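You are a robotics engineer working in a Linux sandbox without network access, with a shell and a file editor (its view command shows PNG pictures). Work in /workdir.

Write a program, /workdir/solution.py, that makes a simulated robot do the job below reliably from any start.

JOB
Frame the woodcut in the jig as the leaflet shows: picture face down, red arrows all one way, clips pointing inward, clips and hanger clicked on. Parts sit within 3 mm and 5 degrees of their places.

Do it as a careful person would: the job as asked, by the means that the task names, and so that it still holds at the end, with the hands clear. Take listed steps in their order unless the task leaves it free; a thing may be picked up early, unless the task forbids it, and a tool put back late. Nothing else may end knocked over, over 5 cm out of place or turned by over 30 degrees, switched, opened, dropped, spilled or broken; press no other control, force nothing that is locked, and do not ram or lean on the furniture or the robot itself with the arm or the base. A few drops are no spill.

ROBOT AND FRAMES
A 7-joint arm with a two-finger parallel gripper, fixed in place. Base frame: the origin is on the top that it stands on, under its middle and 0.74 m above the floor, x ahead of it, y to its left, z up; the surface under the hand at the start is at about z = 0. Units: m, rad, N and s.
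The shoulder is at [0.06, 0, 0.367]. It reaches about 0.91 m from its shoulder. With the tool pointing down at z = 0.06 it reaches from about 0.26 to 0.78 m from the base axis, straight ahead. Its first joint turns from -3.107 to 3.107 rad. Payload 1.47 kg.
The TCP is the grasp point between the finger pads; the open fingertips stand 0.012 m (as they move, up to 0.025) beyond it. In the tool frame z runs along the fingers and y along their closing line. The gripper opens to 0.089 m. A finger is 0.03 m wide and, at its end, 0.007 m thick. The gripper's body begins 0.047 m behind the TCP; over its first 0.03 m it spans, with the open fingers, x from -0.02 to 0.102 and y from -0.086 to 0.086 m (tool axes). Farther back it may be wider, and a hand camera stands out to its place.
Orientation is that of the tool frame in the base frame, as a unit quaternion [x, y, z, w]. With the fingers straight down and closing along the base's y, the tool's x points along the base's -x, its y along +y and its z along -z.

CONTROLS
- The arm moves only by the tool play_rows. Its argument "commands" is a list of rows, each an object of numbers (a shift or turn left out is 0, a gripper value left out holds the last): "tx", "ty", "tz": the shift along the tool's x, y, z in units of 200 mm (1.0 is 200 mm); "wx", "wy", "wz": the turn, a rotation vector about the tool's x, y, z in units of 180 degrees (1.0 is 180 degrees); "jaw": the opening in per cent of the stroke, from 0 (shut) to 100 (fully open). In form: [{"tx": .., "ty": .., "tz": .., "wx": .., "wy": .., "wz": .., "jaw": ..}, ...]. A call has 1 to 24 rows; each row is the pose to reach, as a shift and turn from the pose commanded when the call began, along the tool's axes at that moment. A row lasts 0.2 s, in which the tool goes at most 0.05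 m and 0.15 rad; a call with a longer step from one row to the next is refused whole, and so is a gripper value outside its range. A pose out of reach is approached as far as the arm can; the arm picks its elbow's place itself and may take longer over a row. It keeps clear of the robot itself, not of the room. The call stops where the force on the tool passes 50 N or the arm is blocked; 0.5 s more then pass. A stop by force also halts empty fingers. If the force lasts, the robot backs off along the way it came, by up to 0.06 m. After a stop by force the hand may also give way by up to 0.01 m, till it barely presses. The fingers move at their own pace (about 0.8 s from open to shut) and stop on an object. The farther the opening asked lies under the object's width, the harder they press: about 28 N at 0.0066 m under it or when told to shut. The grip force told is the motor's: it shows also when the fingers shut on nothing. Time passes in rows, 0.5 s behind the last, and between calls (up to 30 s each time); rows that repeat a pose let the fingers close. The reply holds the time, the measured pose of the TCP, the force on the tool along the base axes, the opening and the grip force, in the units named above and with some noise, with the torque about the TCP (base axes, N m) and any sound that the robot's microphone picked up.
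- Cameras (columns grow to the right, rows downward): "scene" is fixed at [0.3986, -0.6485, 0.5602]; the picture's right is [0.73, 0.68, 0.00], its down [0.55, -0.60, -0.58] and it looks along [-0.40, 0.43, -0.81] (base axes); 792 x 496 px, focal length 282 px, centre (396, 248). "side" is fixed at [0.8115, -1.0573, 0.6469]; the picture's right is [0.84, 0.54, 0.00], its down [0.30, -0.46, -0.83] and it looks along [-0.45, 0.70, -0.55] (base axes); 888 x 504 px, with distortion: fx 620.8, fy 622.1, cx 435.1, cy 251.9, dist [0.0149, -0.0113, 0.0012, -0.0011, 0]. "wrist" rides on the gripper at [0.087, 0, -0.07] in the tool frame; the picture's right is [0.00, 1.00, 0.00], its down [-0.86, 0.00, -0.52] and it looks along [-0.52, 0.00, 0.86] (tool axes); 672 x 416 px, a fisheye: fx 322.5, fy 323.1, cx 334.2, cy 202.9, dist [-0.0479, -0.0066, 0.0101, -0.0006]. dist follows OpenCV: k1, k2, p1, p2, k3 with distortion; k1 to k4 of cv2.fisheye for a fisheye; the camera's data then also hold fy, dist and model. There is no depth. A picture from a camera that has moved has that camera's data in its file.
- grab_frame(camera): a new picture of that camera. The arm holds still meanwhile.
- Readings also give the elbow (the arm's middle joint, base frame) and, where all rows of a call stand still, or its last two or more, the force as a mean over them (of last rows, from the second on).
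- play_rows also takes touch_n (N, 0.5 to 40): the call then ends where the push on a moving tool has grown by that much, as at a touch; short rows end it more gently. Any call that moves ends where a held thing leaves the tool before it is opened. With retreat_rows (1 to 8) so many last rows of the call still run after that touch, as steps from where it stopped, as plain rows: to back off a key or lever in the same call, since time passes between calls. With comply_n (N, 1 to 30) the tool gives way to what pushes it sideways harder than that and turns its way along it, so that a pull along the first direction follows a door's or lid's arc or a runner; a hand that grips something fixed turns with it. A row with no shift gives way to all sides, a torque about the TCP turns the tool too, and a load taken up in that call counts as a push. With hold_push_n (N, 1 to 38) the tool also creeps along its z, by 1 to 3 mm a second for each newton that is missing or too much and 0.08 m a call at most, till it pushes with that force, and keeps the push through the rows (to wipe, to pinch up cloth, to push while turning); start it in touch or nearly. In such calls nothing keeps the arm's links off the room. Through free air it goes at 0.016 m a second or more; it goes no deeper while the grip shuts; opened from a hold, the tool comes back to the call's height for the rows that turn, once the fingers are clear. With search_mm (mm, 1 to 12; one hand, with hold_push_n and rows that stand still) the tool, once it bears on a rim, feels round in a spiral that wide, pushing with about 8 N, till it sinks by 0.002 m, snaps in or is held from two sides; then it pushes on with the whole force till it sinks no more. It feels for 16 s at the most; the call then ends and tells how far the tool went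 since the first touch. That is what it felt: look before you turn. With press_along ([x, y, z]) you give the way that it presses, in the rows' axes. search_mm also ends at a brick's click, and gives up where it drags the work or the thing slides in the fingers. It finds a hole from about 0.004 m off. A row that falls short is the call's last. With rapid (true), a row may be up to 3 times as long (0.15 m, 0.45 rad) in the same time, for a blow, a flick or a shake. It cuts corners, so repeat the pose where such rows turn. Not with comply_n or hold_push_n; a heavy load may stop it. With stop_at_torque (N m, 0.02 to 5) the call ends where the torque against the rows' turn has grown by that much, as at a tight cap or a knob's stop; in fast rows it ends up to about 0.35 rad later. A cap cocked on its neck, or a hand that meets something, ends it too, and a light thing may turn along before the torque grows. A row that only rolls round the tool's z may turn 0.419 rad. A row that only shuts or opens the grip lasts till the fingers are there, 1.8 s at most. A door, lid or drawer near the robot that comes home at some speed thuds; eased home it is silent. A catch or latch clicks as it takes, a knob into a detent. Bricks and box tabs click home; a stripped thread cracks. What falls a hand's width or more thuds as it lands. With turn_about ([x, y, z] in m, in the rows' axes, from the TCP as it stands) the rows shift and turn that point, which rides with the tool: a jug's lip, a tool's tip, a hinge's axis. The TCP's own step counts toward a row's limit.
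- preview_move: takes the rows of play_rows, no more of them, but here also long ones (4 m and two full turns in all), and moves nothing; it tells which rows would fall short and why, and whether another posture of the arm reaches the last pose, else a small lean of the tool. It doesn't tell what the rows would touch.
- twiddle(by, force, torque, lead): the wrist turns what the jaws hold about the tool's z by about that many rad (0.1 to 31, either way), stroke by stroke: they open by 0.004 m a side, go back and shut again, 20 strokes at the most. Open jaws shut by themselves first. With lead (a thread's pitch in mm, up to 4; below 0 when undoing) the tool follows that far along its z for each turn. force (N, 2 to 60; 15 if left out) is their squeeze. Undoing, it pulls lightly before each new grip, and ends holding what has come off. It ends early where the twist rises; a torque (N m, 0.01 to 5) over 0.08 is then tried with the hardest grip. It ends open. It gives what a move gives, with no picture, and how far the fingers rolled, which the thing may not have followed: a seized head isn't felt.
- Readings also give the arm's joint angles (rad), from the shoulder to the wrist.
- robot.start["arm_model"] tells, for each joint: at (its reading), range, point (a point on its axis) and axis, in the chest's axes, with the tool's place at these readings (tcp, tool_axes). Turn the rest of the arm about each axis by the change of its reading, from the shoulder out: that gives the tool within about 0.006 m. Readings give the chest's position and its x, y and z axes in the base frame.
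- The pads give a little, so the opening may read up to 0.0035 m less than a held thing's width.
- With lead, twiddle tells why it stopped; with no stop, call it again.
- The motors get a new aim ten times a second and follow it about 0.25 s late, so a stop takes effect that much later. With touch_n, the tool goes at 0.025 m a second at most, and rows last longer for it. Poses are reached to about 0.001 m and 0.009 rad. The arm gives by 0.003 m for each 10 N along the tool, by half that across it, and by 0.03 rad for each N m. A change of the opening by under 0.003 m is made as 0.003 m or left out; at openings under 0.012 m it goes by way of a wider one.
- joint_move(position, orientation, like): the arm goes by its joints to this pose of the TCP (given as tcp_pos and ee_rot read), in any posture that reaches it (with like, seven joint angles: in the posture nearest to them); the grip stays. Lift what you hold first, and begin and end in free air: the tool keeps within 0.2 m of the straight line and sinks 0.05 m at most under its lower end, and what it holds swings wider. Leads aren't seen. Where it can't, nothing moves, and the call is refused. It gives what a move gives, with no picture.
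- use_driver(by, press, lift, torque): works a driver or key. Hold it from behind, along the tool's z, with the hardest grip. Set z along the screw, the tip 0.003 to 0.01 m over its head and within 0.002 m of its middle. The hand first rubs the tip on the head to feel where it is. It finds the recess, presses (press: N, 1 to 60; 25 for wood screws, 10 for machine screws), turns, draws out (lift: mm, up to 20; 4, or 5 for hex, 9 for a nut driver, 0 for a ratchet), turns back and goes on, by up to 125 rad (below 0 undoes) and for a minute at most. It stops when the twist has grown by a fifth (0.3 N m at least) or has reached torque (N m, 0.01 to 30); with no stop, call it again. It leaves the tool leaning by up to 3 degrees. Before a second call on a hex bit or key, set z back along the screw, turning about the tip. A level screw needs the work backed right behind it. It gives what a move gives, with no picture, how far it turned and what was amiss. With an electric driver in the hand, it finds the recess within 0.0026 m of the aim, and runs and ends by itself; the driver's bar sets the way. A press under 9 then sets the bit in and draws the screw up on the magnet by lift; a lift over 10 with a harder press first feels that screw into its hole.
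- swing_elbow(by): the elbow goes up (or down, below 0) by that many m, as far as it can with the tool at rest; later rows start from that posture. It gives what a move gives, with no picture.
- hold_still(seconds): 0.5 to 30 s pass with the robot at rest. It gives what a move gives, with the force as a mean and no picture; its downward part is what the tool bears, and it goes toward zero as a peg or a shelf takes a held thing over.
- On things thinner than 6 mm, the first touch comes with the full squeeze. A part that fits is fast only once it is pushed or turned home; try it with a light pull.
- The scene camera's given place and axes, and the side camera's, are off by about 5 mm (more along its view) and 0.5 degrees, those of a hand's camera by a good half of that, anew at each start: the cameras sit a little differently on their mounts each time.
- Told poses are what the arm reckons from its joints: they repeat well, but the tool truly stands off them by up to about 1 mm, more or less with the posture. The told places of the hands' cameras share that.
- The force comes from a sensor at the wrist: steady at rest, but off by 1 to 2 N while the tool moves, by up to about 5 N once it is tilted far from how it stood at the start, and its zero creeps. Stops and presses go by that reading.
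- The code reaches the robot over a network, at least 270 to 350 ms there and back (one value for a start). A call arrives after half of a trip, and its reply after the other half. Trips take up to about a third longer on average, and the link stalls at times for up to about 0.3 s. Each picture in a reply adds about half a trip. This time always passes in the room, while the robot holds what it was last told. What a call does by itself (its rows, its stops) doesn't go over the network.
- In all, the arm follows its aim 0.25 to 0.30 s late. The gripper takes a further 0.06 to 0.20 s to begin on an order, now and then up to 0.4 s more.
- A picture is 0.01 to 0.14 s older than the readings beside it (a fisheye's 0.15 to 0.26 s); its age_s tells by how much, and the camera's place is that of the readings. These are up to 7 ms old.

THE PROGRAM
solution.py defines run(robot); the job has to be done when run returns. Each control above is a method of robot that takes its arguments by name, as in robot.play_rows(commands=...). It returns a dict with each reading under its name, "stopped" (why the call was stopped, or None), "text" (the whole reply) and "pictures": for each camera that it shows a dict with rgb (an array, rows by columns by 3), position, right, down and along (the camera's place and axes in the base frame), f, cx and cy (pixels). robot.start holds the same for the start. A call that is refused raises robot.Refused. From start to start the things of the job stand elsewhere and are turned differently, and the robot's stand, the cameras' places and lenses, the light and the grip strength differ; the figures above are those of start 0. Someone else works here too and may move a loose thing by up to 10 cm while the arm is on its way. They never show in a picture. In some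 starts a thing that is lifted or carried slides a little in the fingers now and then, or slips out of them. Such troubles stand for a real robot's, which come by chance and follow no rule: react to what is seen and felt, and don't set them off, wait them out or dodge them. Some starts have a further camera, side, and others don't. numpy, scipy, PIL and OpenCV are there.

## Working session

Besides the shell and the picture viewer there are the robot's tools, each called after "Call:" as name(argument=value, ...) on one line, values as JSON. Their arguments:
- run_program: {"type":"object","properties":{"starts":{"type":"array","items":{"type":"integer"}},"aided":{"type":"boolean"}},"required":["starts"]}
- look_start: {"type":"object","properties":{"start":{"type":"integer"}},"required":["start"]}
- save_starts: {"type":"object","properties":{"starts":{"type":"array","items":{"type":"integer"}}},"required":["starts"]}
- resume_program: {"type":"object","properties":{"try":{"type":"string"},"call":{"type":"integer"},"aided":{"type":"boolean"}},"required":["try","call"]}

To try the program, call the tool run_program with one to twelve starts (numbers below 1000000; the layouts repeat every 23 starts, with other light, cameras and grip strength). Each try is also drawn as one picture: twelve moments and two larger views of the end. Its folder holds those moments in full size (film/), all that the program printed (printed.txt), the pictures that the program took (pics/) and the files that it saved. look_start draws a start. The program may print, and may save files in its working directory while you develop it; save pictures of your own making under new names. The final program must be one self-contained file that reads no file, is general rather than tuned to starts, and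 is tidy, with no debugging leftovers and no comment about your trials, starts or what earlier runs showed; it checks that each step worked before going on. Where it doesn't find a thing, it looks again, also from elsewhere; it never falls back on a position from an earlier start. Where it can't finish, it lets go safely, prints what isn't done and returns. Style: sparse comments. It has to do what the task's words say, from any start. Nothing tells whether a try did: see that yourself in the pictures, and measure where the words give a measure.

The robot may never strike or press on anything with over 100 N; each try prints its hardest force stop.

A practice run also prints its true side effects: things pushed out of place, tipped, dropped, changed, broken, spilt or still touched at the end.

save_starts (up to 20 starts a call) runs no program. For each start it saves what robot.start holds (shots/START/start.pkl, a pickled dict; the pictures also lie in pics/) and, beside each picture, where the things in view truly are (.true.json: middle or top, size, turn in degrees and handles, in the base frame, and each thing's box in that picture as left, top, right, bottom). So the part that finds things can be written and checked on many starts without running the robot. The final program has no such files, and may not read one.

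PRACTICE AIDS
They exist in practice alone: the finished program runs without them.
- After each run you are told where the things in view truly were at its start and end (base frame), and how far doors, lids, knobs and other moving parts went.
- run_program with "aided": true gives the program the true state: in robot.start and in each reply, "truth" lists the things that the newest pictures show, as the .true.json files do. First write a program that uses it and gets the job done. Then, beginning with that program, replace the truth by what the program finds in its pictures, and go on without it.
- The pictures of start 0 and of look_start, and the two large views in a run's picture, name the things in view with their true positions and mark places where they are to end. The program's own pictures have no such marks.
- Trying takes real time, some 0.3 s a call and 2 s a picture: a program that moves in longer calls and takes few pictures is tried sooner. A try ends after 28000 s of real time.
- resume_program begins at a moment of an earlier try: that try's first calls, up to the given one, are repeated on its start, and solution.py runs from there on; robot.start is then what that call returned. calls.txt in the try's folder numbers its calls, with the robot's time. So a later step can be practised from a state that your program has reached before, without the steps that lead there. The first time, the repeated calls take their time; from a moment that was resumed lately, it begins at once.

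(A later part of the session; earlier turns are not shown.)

View /workdir/v/a.png

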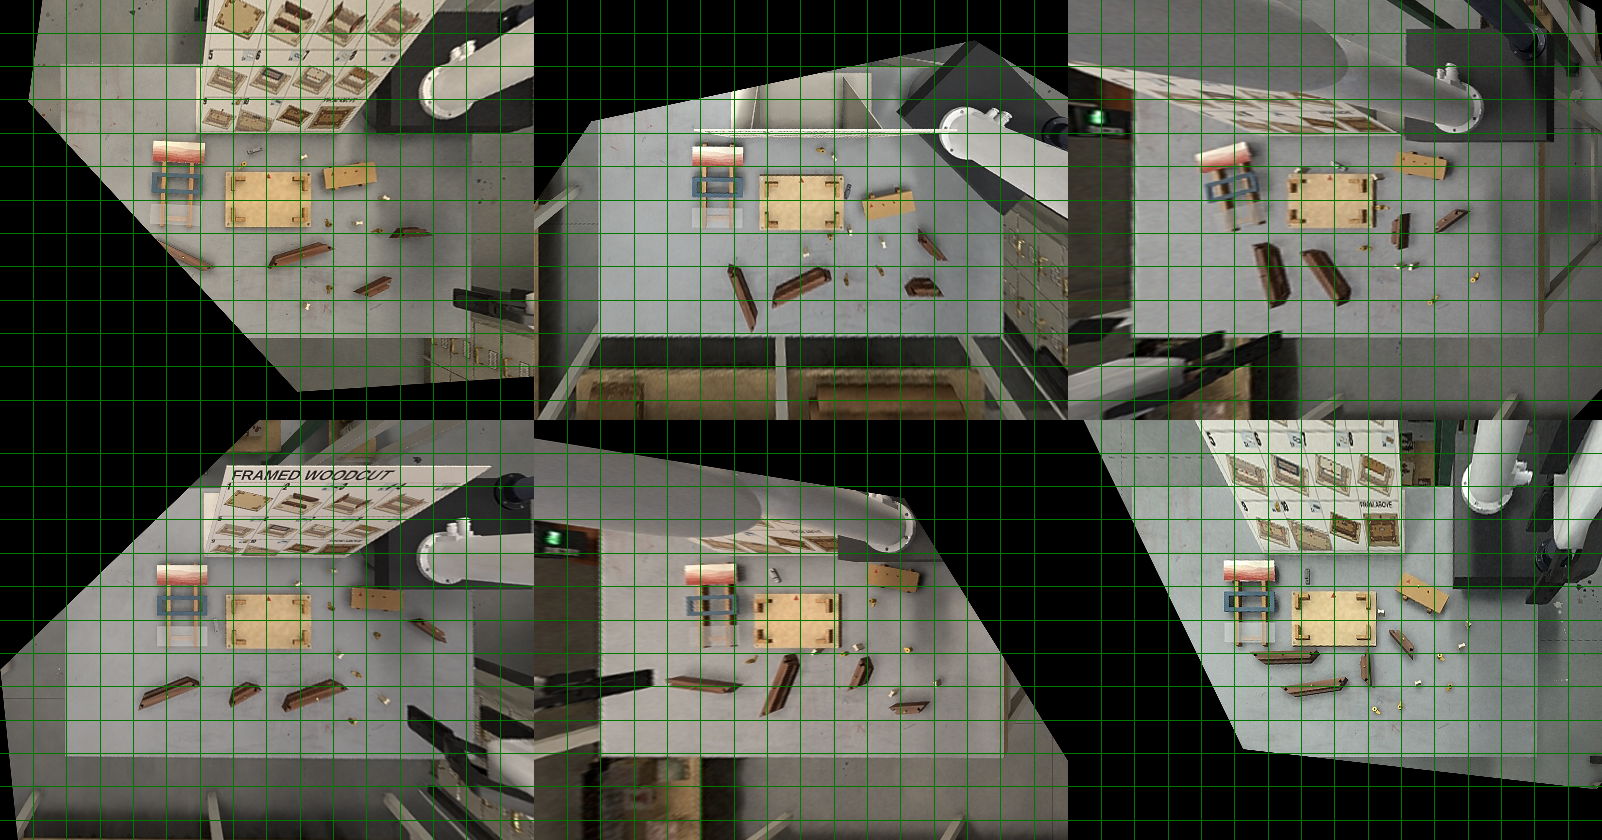

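```bash
cd /workdir; ls; ls src dev runs; wc -l src/*.py dev/*.py; cat src/a_geometry.py src/b_shapes.py
```

```text
dev
pics
runs
shots
solution.py
src
start0
v
dev:
__pycache__
ck_keys.pkl
ck_mount.pkl
ck_pane.pkl
ck_r1.pkl
ck_r2.pkl
ck_r4.pkl
core.py
exp_common.py
geo.py
jigs.pkl
m1.py
m2.py
m3.py
m4.py
m5.py
m6.py
pics.py
sheet.py
sides.py
t1.py
t2.py
vis.py
x003.npy
x004.npy
xp.py

runs:
003_start0
004_start0
005_start0
006_start0
007_start0
008_start0
009_start0

src:
a_geometry.py
b_shapes.py
c_vision.py
d_arm.py
e_finding.py
   96 src/a_geometry.py
  109 src/b_shapes.py
  142 src/c_vision.py
  112 src/d_arm.py
   37 src/e_finding.py
   22 dev/core.py
   71 dev/exp_common.py
   52 dev/geo.py
   43 dev/m1.py
   22 dev/m2.py
   14 dev/m3.py
   17 dev/m4.py
   25 dev/m5.py
   14 dev/m6.py
    7 dev/pics.py
   11 dev/sheet.py
    5 dev/sides.py
   13 dev/t1.py
   35 dev/t2.py
  187 dev/vis.py
  120 dev/xp.py
 1154 total
"""Frames the woodcut in the jig, following the leaflet's steps."""
import cv2
import numpy as np
from numpy.linalg import inv, norm
from scipy import ndimage
from scipy.spatial.transform import Rotation

MM = 0.001
DEG = np.pi / 180


class Trouble(Exception):
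    """A step can't be completed."""


# Geometry

def pose(x=0.0, y=0.0, z=0.0, yaw=0.0):
    c, s = np.cos(yaw), np.sin(yaw)
    return np.array([[c, -s, 0, x], [s, c, 0, y], [0, 0, 1, z], [0, 0, 0, 1.0]])


def shift(x=0.0, y=0.0, z=0.0, yaw=0.0):
    """A pose given in millimetres and degrees."""
    return pose(x * MM, y * MM, z * MM, yaw * DEG)


def screw(v):
    T = np.eye(4)
    T[:3, :3] = cv2.Rodrigues(np.array(v[3:], float))[0]
    T[:3, 3] = v[:3]
    return T


def unscrew(T):
    return np.r_[T[:3, 3], Rotation.from_matrix(T[:3, :3]).as_rotvec()]


def roll(degrees):
    return screw([0, 0, 0, degrees * DEG, 0, 0])


def pitch(degrees):
    return screw([0, 0, 0, 0, degrees * DEG, 0])


def hand(tilt=0.0):
    """Fingers down and closing along y, the camera on the -x side; a tilt leans the tips toward +x."""
    return pitch(180 - tilt)


def lifted(T, mm):
    return shift(z=mm) @ T


def apply(T, points):
    return np.asarray(points, float) @ T[:3, :3].T + T[:3, 3]


def heading(T):
    return np.arctan2(-T[0, 1], T[1, 1])


def wrap(angle, period=2 * np.pi):
    return (angle + period / 2) % period - period / 2


def apart(A, B):
    return norm(A[:2, 3] - B[:2, 3])


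def between(A, B, step, turn=0.13):
    """Poses on the straight way from A to B."""
    d = unscrew(inv(A) @ B)
    n = int(max(norm(d[:3]) / step, norm(d[3:]) / turn)) + 1
    return [A @ screw(d * (k + 1) / n) for k in range(n)]


def box(x0, x1, y0, y1):
    return np.array([(x0, y0), (x1, y0), (x1, y1), (x0, y1)], float)


def disc(x, y, r, n=18):
    a = np.arange(n) * 2 * np.pi / n
    return np.c_[x + r * np.cos(a), y + r * np.sin(a)]


def grid(*axes):
    return np.stack(np.meshgrid(*axes, indexing='ij'), -1).reshape(-1, len(axes))


def in_polygon(polygon, p):
    a, b = polygon, np.roll(polygon, -1, 0)
    x, y = p[..., 0, None], p[..., 1, None]
    left = x < a[:, 0] + (y - a[:, 1]) * (b[:, 0] - a[:, 0]) / (b[:, 1] - a[:, 1] + 1e-15)
    return (((a[:, 1] > y) != (b[:, 1] > y)) & left).sum(-1) % 2 == 1


# The parts

class Shape:
    """A body of upright prisms (outline, bottom, top[, foot outline]; in mm) and printed marks."""

    def __init__(self, prisms, marks=(), step=2.0, seams=False):
        self.prisms = [(p[0] * MM, p[1] * MM, p[2] * MM) for p in prisms]
        self.corners = np.vstack([np.c_[o, np.full(len(o), z)] for o, *zs in self.prisms for z in zs])
        self.radius = norm(self.corners[:, :2], axis=1).max()
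        lines, sides, plain = [], [], np.zeros(4)
        for outline, z0, z1, *foot in prisms:
            foot = foot[0] if foot else outline
            for k, a in enumerate(outline):
                n = (k + 1) % len(outline)
                u, v = outline[n] - a, a - outline[k - 1]
                u, v = u / norm(u), v / norm(v)
                lines += [((*a, z1), (*outline[n], z1)), ((*foot[k], z0), (*foot[n], z0)),
                          ((*foot[k], z0), (*a, z1))]
                sides += [plain, plain, np.r_[u, v] * (u @ v > 0.85)]
        for outline, z in marks:
            lines += [((*a, z), (*b, z)) for a, b in zip(outline, np.roll(outline, -1, 0))]
            sides += [np.full(4, np.nan)] * len(outline)
        lines = np.array(lines) * MM
        d = lines[:, 1] - lines[:, 0]
        counts = np.maximum(1, norm(d, axis=1) // (step * MM)).astype(int)
        i = np.repeat(np.arange(len(lines)), counts)
        points = lines[i, 0] + d[i] * np.concatenate([(np.arange(k) + 0.5) / k for k in counts])[:, None]
        tangents, sides = (d / norm(d, axis=1)[:, None])[i], np.array(sides)[i]
        u = np.where(np.abs(tangents[:, 2:]) > 0.5, [1.0, 0, 0], [0, 0, 1.0])
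        ring = disc(0, 0, 0.1 * MM, 32)[1::2] @ np.stack([u, np.cross(tangents, u)], 1)
        filled = self.contains(points[:, None] + ring).sum(1)
        keep = (filled < 16) & ((filled != 8) | np.any(sides != 0, 1) | seams)
        self.points, self.tangents, self.sides = points[keep], tangents[keep], np.nan_to_num(sides[keep])

    def contains(self, p):
        return np.any([(p[..., 2] > z0) & (p[..., 2] < z1) & in_polygon(o, p) for o, z0, z1 in self.prisms], 0)

    def hides(self, points, eye):
        d = eye - points
        points = points + d * (0.3 * MM / norm(d, axis=1))[:, None]
        hidden = np.zeros(len(points), bool)
        for outline, z0, z1 in self.prisms:
            near, far = np.sort(np.clip(([[z0], [z1]] - points[:, 2]) / (d[:, 2] + 1e-12), 0, 1), 0)
            k = np.flatnonzero((far > near) & ~hidden)
            p, e = points[k, :2] + d[k, :2] * near[k, None], d[k, None, :2] * (far - near)[k, None, None]
            g, w = np.roll(outline, -1, 0) - outline, outline - p[:, None]
            det = e[..., 0] * g[:, 1] - e[..., 1] * g[:, 0] + 1e-18
            s = (w[..., 0] * g[:, 1] - w[..., 1] * g[:, 0]) / det
            t = (w[..., 0] * e[..., 1] - w[..., 1] * e[..., 0]) / det
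            hidden[k] = ((s > 0) & (s < 1) & (t >= 0) & (t <= 1)).any(1) | in_polygon(outline, p)
        return hidden

    def seen_from(self, eye):
        d, s = eye - self.points, self.sides
        on_limb = (s[:, 0] * d[:, 1] - s[:, 1] * d[:, 0]) * (s[:, 2] * d[:, 1] - s[:, 3] * d[:, 0]) <= 0
        return on_limb & ~self.hides(self.points, eye)


def jig_shape():
    prisms = [(box(-124.5, 124.5, -79.5, 79.5), -9, 0)]
    marks = [(np.array([(-8, 61), (8, 61), (0, 77)]), 0)]
    for side in grid([1, -1], [1, -1]):
        prisms += [(box(99.3, 109.5, 24.5, 64.5) * side, 0, 9, box(97.5, 109.5, 24.5, 64.5) * side),
                   (box(69.5, 97.5, 54.3, 64.5) * side, 0, 9, box(69.5, 97.5, 52.5, 64.5) * side)]
        marks.append((disc(117, 72, 3.9, 12) * side, 0.2))
    return Shape(prisms, marks, 3, seams=True)


def rail_shape(half):
    """The origin lies under the pin and y points into the frame."""
    def mirrored(points):
        return np.vstack([points, np.array(points)[::-1] * [-1, 1]])

    pocket = np.array([half - POCKET, POCKET - 11])
    along, into = np.array([-1, 1]) / 2 ** 0.5, np.array([-1, -1]) / 2 ** 0.5
    top = [(half, -11), pocket - 3.1 * along, pocket - 5.05 * along + 8.5 * into,
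           pocket + 5.05 * along + 8.5 * into, pocket + 3.1 * along, (half - 22, 11)]
    return Shape([(mirrored([(half, -11), (half - 28, 17)]), 0, 9.5),
                  (mirrored([(half, -11), (half - 22, 11)]), 0, 5),
                  (mirrored(top), 5, 22), (disc(0, 0, 1.9, 12), 22, 29)], step=1.5)


def hanger_shape():
    teeth = [(x, -5.5 if k % 2 else -3.5) for k, x in enumerate(np.linspace(11.2, -11.2, 11))]
    bridge = np.array([(-11.2, 5), (11.2, 5)] + teeth)
    return Shape([(box(11.2, 22, -5, 5), 0, 5.5), (box(-22, -11.2, -5, 5), 0, 5.5), (bridge, 5.5, 9.5)],
                 [(disc(x, 0, 2.3, 12), 5.5) for x in (-16, 16)], 1)


POCKET = 13.45
SHEET = box(-74, 74, -29, 29)
JIG = jig_shape()
SHAPES = {
    'long rail': rail_shape(97),
    'short rail': rail_shape(52),
    'key': Shape([(np.array([(8.4, -4.9), (8.4, 4.9), (0, 2.85), (-8.4, 4.9), (-8.4, -4.9), (0, -2.85)]), 0, 17)],
                 step=0.8),
    'pane': Shape([(SHEET, 0, 3)]),
    'mount': Shape([(SHEET, 0, 2.5)], [(box(-60, 60, -17, 17), 2.5)]),
    'card': Shape([(SHEET, 0, 2.5)]),
    'backing': Shape([(SHEET, 0, 3)] + [(disc(x, 8.2, 1.9, 12), 3, 10) for x in (-16, 16)],
                     [(np.array([(-56.5, 6), (-44.5, 6), (-50.5, 18)]), 3)], 1.5),
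    'clip': Shape([(disc(0, 0, 6.5, 24), 0, 11), (np.array([(0, -5.3), (19, -2.9), (19, 2.9), (0, 5.3)]), 0, 2.3)],
                  [(disc(0, 0, 2.4, 12), 11)], 1),
    'hanger': hanger_shape(),
}
FINGER = Shape([(box(-15, 15, 0.4, 6.8), -17, -0.3)], step=0.7)
```

```bash
cd /workdir; cat src/c_vision.py src/d_arm.py src/e_finding.py
```

```text
# Pictures

def fingertip(opening):
    """How far the fingertips stand beyond the TCP, in mm, for an opening in mm."""
    return np.sqrt(51.3 ** 2 - (opening / 2 - 10) ** 2) - 25.7


class View:
    """A picture with its camera's lens and pose."""

    def __init__(self, picture, T=None):
        self.rgb = np.asarray(picture['rgb'], np.float32)
        self.f = np.array([picture['f'], picture.get('fy', picture['f'])])
        self.centre = np.array([picture['cx'], picture['cy']])
        self.lens = picture['dist'] if picture.get('model') == 'fisheye' else None
        self.valid = np.zeros(self.rgb.shape[:2], np.uint8)
        self.valid[2:-2, 2:-2] = 1
        self.T = told_pose(picture) if T is None else T

    def bend(self, angle):
        return np.tan(angle) if self.lens is None else angle * np.polyval([*self.lens[::-1], 1], angle ** 2)

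    def image_of(self, c):
        r = np.hypot(c[..., 0], c[..., 1]) + 1e-12
        angle = np.minimum(np.arctan2(r, c[..., 2]), 1.5)
        return c[..., :2] * (self.bend(angle) / r)[..., None] * self.f + self.centre

    def project(self, points):
        return self.image_of(apply(inv(self.T), points))

    def on_plane(self, uv, z):
        p = (np.asarray(uv, float) - self.centre) / self.f
        r = norm(p, axis=-1, keepdims=True) + 1e-12
        angles = np.linspace(0, 1.4, 1400)
        angle = np.interp(r, self.bend(angles), angles)
        ray = np.concatenate([p / r * np.sin(angle), np.cos(angle)], -1) @ self.T[:3, :3].T
        return self.T[:3, 3] + ray * (z - self.T[2, 3]) / np.minimum(ray[..., 2:], -0.05)

    def sample(self, uv, image=None):
        image = self.rgb if image is None else image
        uv = np.asarray(uv, np.float32)
        mode = cv2.INTER_CUBIC if image.dtype == np.float32 else cv2.INTER_NEAREST
        out = cv2.remap(image, uv.reshape(-1, uv.shape[-2], 2), None, mode)
        return out.reshape(uv.shape[:-1] + image.shape[2:])

    def outline(self, points):
        return cv2.convexHull(np.round(self.project(points)).astype(np.int32))

    def mask_hand(self, tcp, opening):
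        """Rules out the fingers, the gripper's body and the corners outside the lens."""
        y, z = opening / 2, fingertip(opening)
        blocks = [grid([-15, 15], [y, y + 7], [z - 45, z]), grid([-15, 15], [y, y + 12], [z - 45, z - 18]),
                  grid([-19, 19], [y, y + 21], [z - 60, z - 40]),
                  np.r_[grid([-19, 19], [y + 2, y + 42], [z - 62]), grid([-19, 19], [15, 50], [-47])]]
        hidden = (ndimage.maximum_filter(self.rgb.max(2), 5) < 5).astype(np.uint8)
        for block in blocks:
            for side in (1, -1):
                cv2.fillConvexPoly(hidden, self.outline(apply(tcp, block * [1, side, 1] * MM)), 1)
        hidden[int(self.project(apply(tcp, [0.021, 0, -0.046]))[1]) - 24:] = 1
        self.valid[cv2.dilate(hidden, np.ones((5, 5), np.uint8)) > 0] = 0


def told_pose(picture):
    T = np.eye(4)
    T[:3, :3] = Rotation.from_matrix(np.array([picture[k] for k in ('right', 'down', 'along')], float).T).as_matrix()
    T[:3, 3] = picture['position']
    return T


def model_edges(view, shape, T, others=()):
    """The shape's visible edge points, with their places and normals in the picture.

    T leads from the shape to the camera; others are shapes that may hide it, posed likewise."""
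    seen = shape.seen_from(inv(T)[:3, 3])
    points = apply(T, shape.points)
    for other, U in others:
        seen &= ~other.hides(apply(inv(U), points), inv(U)[:3, 3])
    uv = view.image_of(points[seen])
    along = view.image_of(points[seen] + 0.2 * MM * shape.tangents[seen] @ T[:3, :3].T) - uv
    return shape.points[seen], uv, along[:, ::-1] * [1, -1] / (norm(along, axis=1, keepdims=True) + 1e-12)


def find_edges(view, uv, normals, reach):
    """Offset and strength of the picture's edge along each normal, and whether it could be seen."""
    s = np.arange(-reach - 1, reach + 1.01, 0.5)
    line, along = uv[:, None] + s[:, None] * normals[:, None], normals[:, None, ::-1] * [1, -1]
    profile = sum(view.sample(line + k * along) for k in (-0.8, 0, 0.8)) / 3
    profile = 22 * np.sqrt(np.maximum(profile, 0) + 10)
    slope = norm(profile[:, 2:] - profile[:, :-2], axis=2) / np.sqrt(3)
    inner, s = slope[:, 1:-1], s[2:-2]
    peaks = (inner >= slope[:, :-2]) & (inner >= slope[:, 2:])
    k = np.argmax(peaks * np.minimum(inner, 25) ** 0.7 * np.exp(-0.5 * (s / (0.6 * reach)) ** 2), 1)
    rows = np.arange(len(uv))
    a, b, c = slope[rows, k], slope[rows, k + 1], slope[rows, k + 2]
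    clear = view.sample(line, view.valid).min(1) > 0
    offset = s[k] + np.clip(0.25 * (a - c) / np.minimum(a - 2 * b + c, -1e-6), -0.5, 0.5)
    return offset, b * peaks[rows, k] * clear, clear


def fit_edges(items, spread, reaches):
    """Finds the parameters that lay the shapes' edges on those of the pictures.

    Each item is (view, shape, parameters -> pose in the camera, hiding shapes). Also returns
    the share of the edge points that found a match, and the parameters' uncertainty."""
    spread = np.asarray(spread, float)
    x, free = np.zeros(len(spread)), np.flatnonzero(spread)
    nudges = np.diag(spread)[free] * 1e-3
    for reach in reaches:
        terms = []
        for view, shape, place, others in items:
            points, uv, normals = model_edges(view, shape, place(x), others)
            if len(uv):
                slopes = [((view.image_of(apply(place(x + d), points)) - uv) * normals).sum(1) for d in nudges]
                terms.append((1e3 * np.array(slopes).T, *find_edges(view, uv, normals, reach)))
        if not terms:
            return x, 0.0, spread
        J, offsets, strength, clear = (np.concatenate(column) for column in zip(*terms))
        trust, step = np.clip((strength - 3) / 12, 0, 1), np.zeros(len(free))
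        for scale in (0.5, 0.5, 0.3, 0.2, 0.2, 0.2, 0.2):
            w = 4 * trust / (1 + ((offsets - J @ step) / (reach * scale)) ** 2) ** 2
            H = J.T @ (J * w[:, None]) + np.eye(len(free))
            step = np.linalg.solve(H, J.T @ (w * offsets) - x[free] / spread[free])
        x[free] += step * spread[free]
    matched = (np.abs(offsets - J @ step) < 0.7) * np.minimum(2 * trust, 1)
    doubt = np.zeros(len(x))
    doubt[free] = np.sqrt(np.diag(inv(H))) * spread[free]
    return x, matched.sum() / max(clear.sum(), 0.25 * len(clear), 10), doubt


FLAT = (3 * MM, 3 * MM, 0, 0, 0, 5 * DEG)


def fit_pose(views, shape, T, spread=FLAT, reaches=(6, 4, 3, 2, 1.5), others=()):
    """Refines the pose of a shape in the base frame; returns it with the share of matched edges."""
    def item(view):
        camera = inv(view.T)
        return view, shape, lambda x: camera @ T @ screw(x), [(s, camera @ U) for s, U in others]

    x, match, _ = fit_edges([item(view) for view in views], spread, reaches)
    return T @ screw(x), match


# The arm

STROKE = 88.7


class Chain:
    """The arm's kinematics, for many postures at once."""

    def __init__(self, start):
        model, chest, origin = start['arm_model'], np.array(start['chest axes']).T, start['chest position']
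        self.at = np.array(model['at'])
        self.low, self.high = (np.array(model['range']) + [0.1, -0.1]).T
        self.points = np.array(model['point']) @ chest.T + origin
        axes = np.array(model['axis']) @ chest.T
        self.axes = axes / norm(axes, axis=1, keepdims=True)
        self.cross = np.array([np.cross(np.eye(3), a) for a in self.axes])
        self.tool = np.eye(4)
        self.tool[:3, :3] = Rotation.from_matrix(chest @ np.array(model['tool_axes']).T).as_matrix()
        self.tool[:3, 3] = chest @ model['tcp'] + origin

    def forward(self, q):
        """The tool's pose, and a point on each joint's axis with its direction."""
        d = (np.asarray(q) - self.at)[..., None, None]
        R = np.eye(3) + np.sin(d) * self.cross + (1 - np.cos(d)) * (self.cross @ self.cross)
        G = np.zeros(R.shape[:-2] + (4, 4))
        G[..., :3, :3], G[..., :3, 3], G[..., 3, 3] = R, self.points - (R @ self.points[..., None])[..., 0], 1
        for k in range(1, 7):
            G[..., k, :, :] = G[..., k - 1, :, :] @ G[..., k, :, :]
        points = (G[..., :3, :3] @ self.points[..., None])[..., 0] + G[..., :3, 3]
        return G[..., 6, :, :] @ self.tool, points, (G[..., :3, :3] @ self.axes[..., None])[..., 0]

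    def solve(self, T, q, rounds=30):
        """Joint angles near q for the poses T, and by how much they miss."""
        q = np.array(q, float)
        for _ in range(rounds):
            E, points, axes = self.forward(q)
            turn = Rotation.from_matrix(T[..., :3, :3] @ E[..., :3, :3].swapaxes(-1, -2)).as_rotvec()
            miss = np.concatenate([T[..., :3, 3] - E[..., :3, 3], 0.3 * turn], -1)
            if np.abs(miss).max() < 1e-5:
                break
            ease = np.where((q <= self.low) | (q >= self.high), 0.01, 1) * [1, 1, 0.15, 1, 1, 1, 1]
            J = np.concatenate([np.cross(axes, E[..., None, :3, 3] - points), 0.3 * axes], -1) * ease[..., None]
            step = ease * (J @ np.linalg.solve(J.swapaxes(-1, -2) @ J + 1e-5 * np.eye(6), miss[..., None]))[..., 0]
            q = np.clip(q + step / np.maximum(1, np.abs(step).max(-1, keepdims=True) / 0.4), self.low, self.high)
        return q, norm(miss, axis=-1)

    def postures(self, T):
        """The elbow-up postures that reach a pose, plainest first."""
        wrist = apply(T, [0, 0, -0.247]) - self.points[0]
        seeds = [[np.arctan2(wrist[1], wrist[0]), 0.5, 0, 2, 0, 0.65, spin] for spin in (-2, 0, 2)]
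        q, miss = self.solve(np.tile(T, (3, 1, 1)), seeds)
        return sorted(q[miss < 3e-4], key=lambda a: abs(a[2]) + abs(a[4]))


class Arm:
    """Moves the hand and keeps track of the pose last commanded, which rows are counted from."""

    def __init__(self, robot):
        self.robot, self.state = robot, robot.start
        self.chain = Chain(robot.start)
        self.aim = self.tcp

    @property
    def tcp(self):
        T = pose(*self.state['tcp_pos'])
        T[:3, :3] = Rotation.from_quat(self.state['ee_rot']).as_matrix()
        return T

    @property
    def opening(self):
        return self.state['opening'] / MM

    @property
    def force(self):
        return np.array(self.state['contact_force'])

    def follow(self, path, opening=None, **options):
        """Goes through the poses; returns why it stopped early, if it did."""
        for first in range(0, len(path), 22):
            part = path[first:first + 22]
            steps = [unscrew(inv(self.aim) @ T) / [0.2, 0.2, 0.2, np.pi, np.pi, np.pi] for T in part]
            rows = [dict(zip(('tx', 'ty', 'tz', 'wx', 'wy', 'wz'), step.tolist())) for step in steps]
            if opening is not None:
                rows[0]['jaw'] = float(np.clip(100 * opening / STROKE, 0, 100))
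            self.state = self.robot.play_rows(commands=rows, **options)
            if 'hold_push_n' in options or 'comply_n' in options:
                self.aim = self.tcp @ pose(*(-self.force @ self.tcp[:3, :3] * [0.15, 0.15, 0.3] * MM))
            elif self.state['stopped']:
                ends = [self.aim @ screw(-5 * unscrew(inv(self.aim) @ part[0])), self.aim] + part
                way = [T for A, B in zip(ends, ends[1:]) for T in between(A, B, 0.1 * MM, 0.002)]
                self.aim = min(way, key=lambda T: norm(unscrew(inv(T) @ self.tcp) * [1, 1, 1, 0.1, 0.1, 0.1]))
            else:
                self.aim = part[-1]
            if self.state['stopped']:
                return self.state['stopped']
        return None

    def move(self, T, step=20, opening=None, **options):
        return self.follow(between(self.aim, T, step * MM), opening, **options)

    def jaws(self, opening):
        self.follow([self.aim], opening)

    def rest(self):
        self.state = self.robot.hold_still(seconds=0.5)

    def swing(self, T, q):
        quaternion = Rotation.from_matrix(T[:3, :3]).as_quat()
        self.state = self.robot.joint_move(position=T[:3, 3].tolist(), orientation=quaternion.tolist(), like=q.tolist())
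        self.aim = self.tcp if self.state['stopped'] else T


# Finding things

def tones(rgb):
    """Lightness, redness (red over green) and yellowness (green over blue), as logarithms."""
    r, g, b = np.moveaxis(np.log(np.maximum(rgb, 0) + 8), -1, 0)
    return np.stack([(r + g + b) / 3, r - g, g - b], -1)


def find_jig(view):
    """The pose of the largest pale wooden board in a picture, and how sure that is."""
    cell = 4 * MM
    steps = np.arange(-0.85, 0.85, cell)
    points = grid(steps, steps, [9 * MM]).reshape(len(steps), -1, 3)
    uv = view.project(points)
    seen, tone = (view.sample(uv, view.valid) > 0) & (norm(points, axis=2) < 0.83), tones(view.sample(uv))
    if seen.sum() < 3000:
        return None, 0.0
    tone -= np.median(tone[seen], 0)
    light, red, yellow = np.moveaxis(tone, -1, 0)
    wood = np.clip((yellow - 0.07) / 0.1, 0, 1) * (yellow > red) * (light > -0.3)
    evidence = ((wood - 0.5) * seen).astype(np.float32)
    offsets = grid(np.arange(-42, 43), np.arange(-42, 43), [0]) * cell
    best, T = 0.0, None
    for yaw in np.arange(0, 180, 4) * DEG:
        beyond = (np.abs(apply(pose(yaw=-yaw), offsets)[:, :2]) / MM - [124, 79]).max(1).reshape(85, 85)
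        inside, rim = beyond < 0, (beyond > 4) & (beyond < 20)
        score = cv2.filter2D(evidence, -1, (inside / inside.sum() - rim / rim.sum()).astype(np.float32))
        i, j = np.unravel_index(score.argmax(), score.shape)
        if score[i, j] > best:
            best, T = score[i, j], pose(steps[i], steps[j], 9 * MM, yaw)
    if T is None:
        return None, 0.0
    spots = grid(np.arange(-12, 13, 2), np.arange(56, 78, 2), [0]) * MM
    redness = [np.percentile(tones(view.sample(view.project(apply(T @ shift(yaw=a), spots))))[:, 1], 93) for a in (0, 180)]
    return T @ shift(yaw=180 * np.argmax(redness)), best
```

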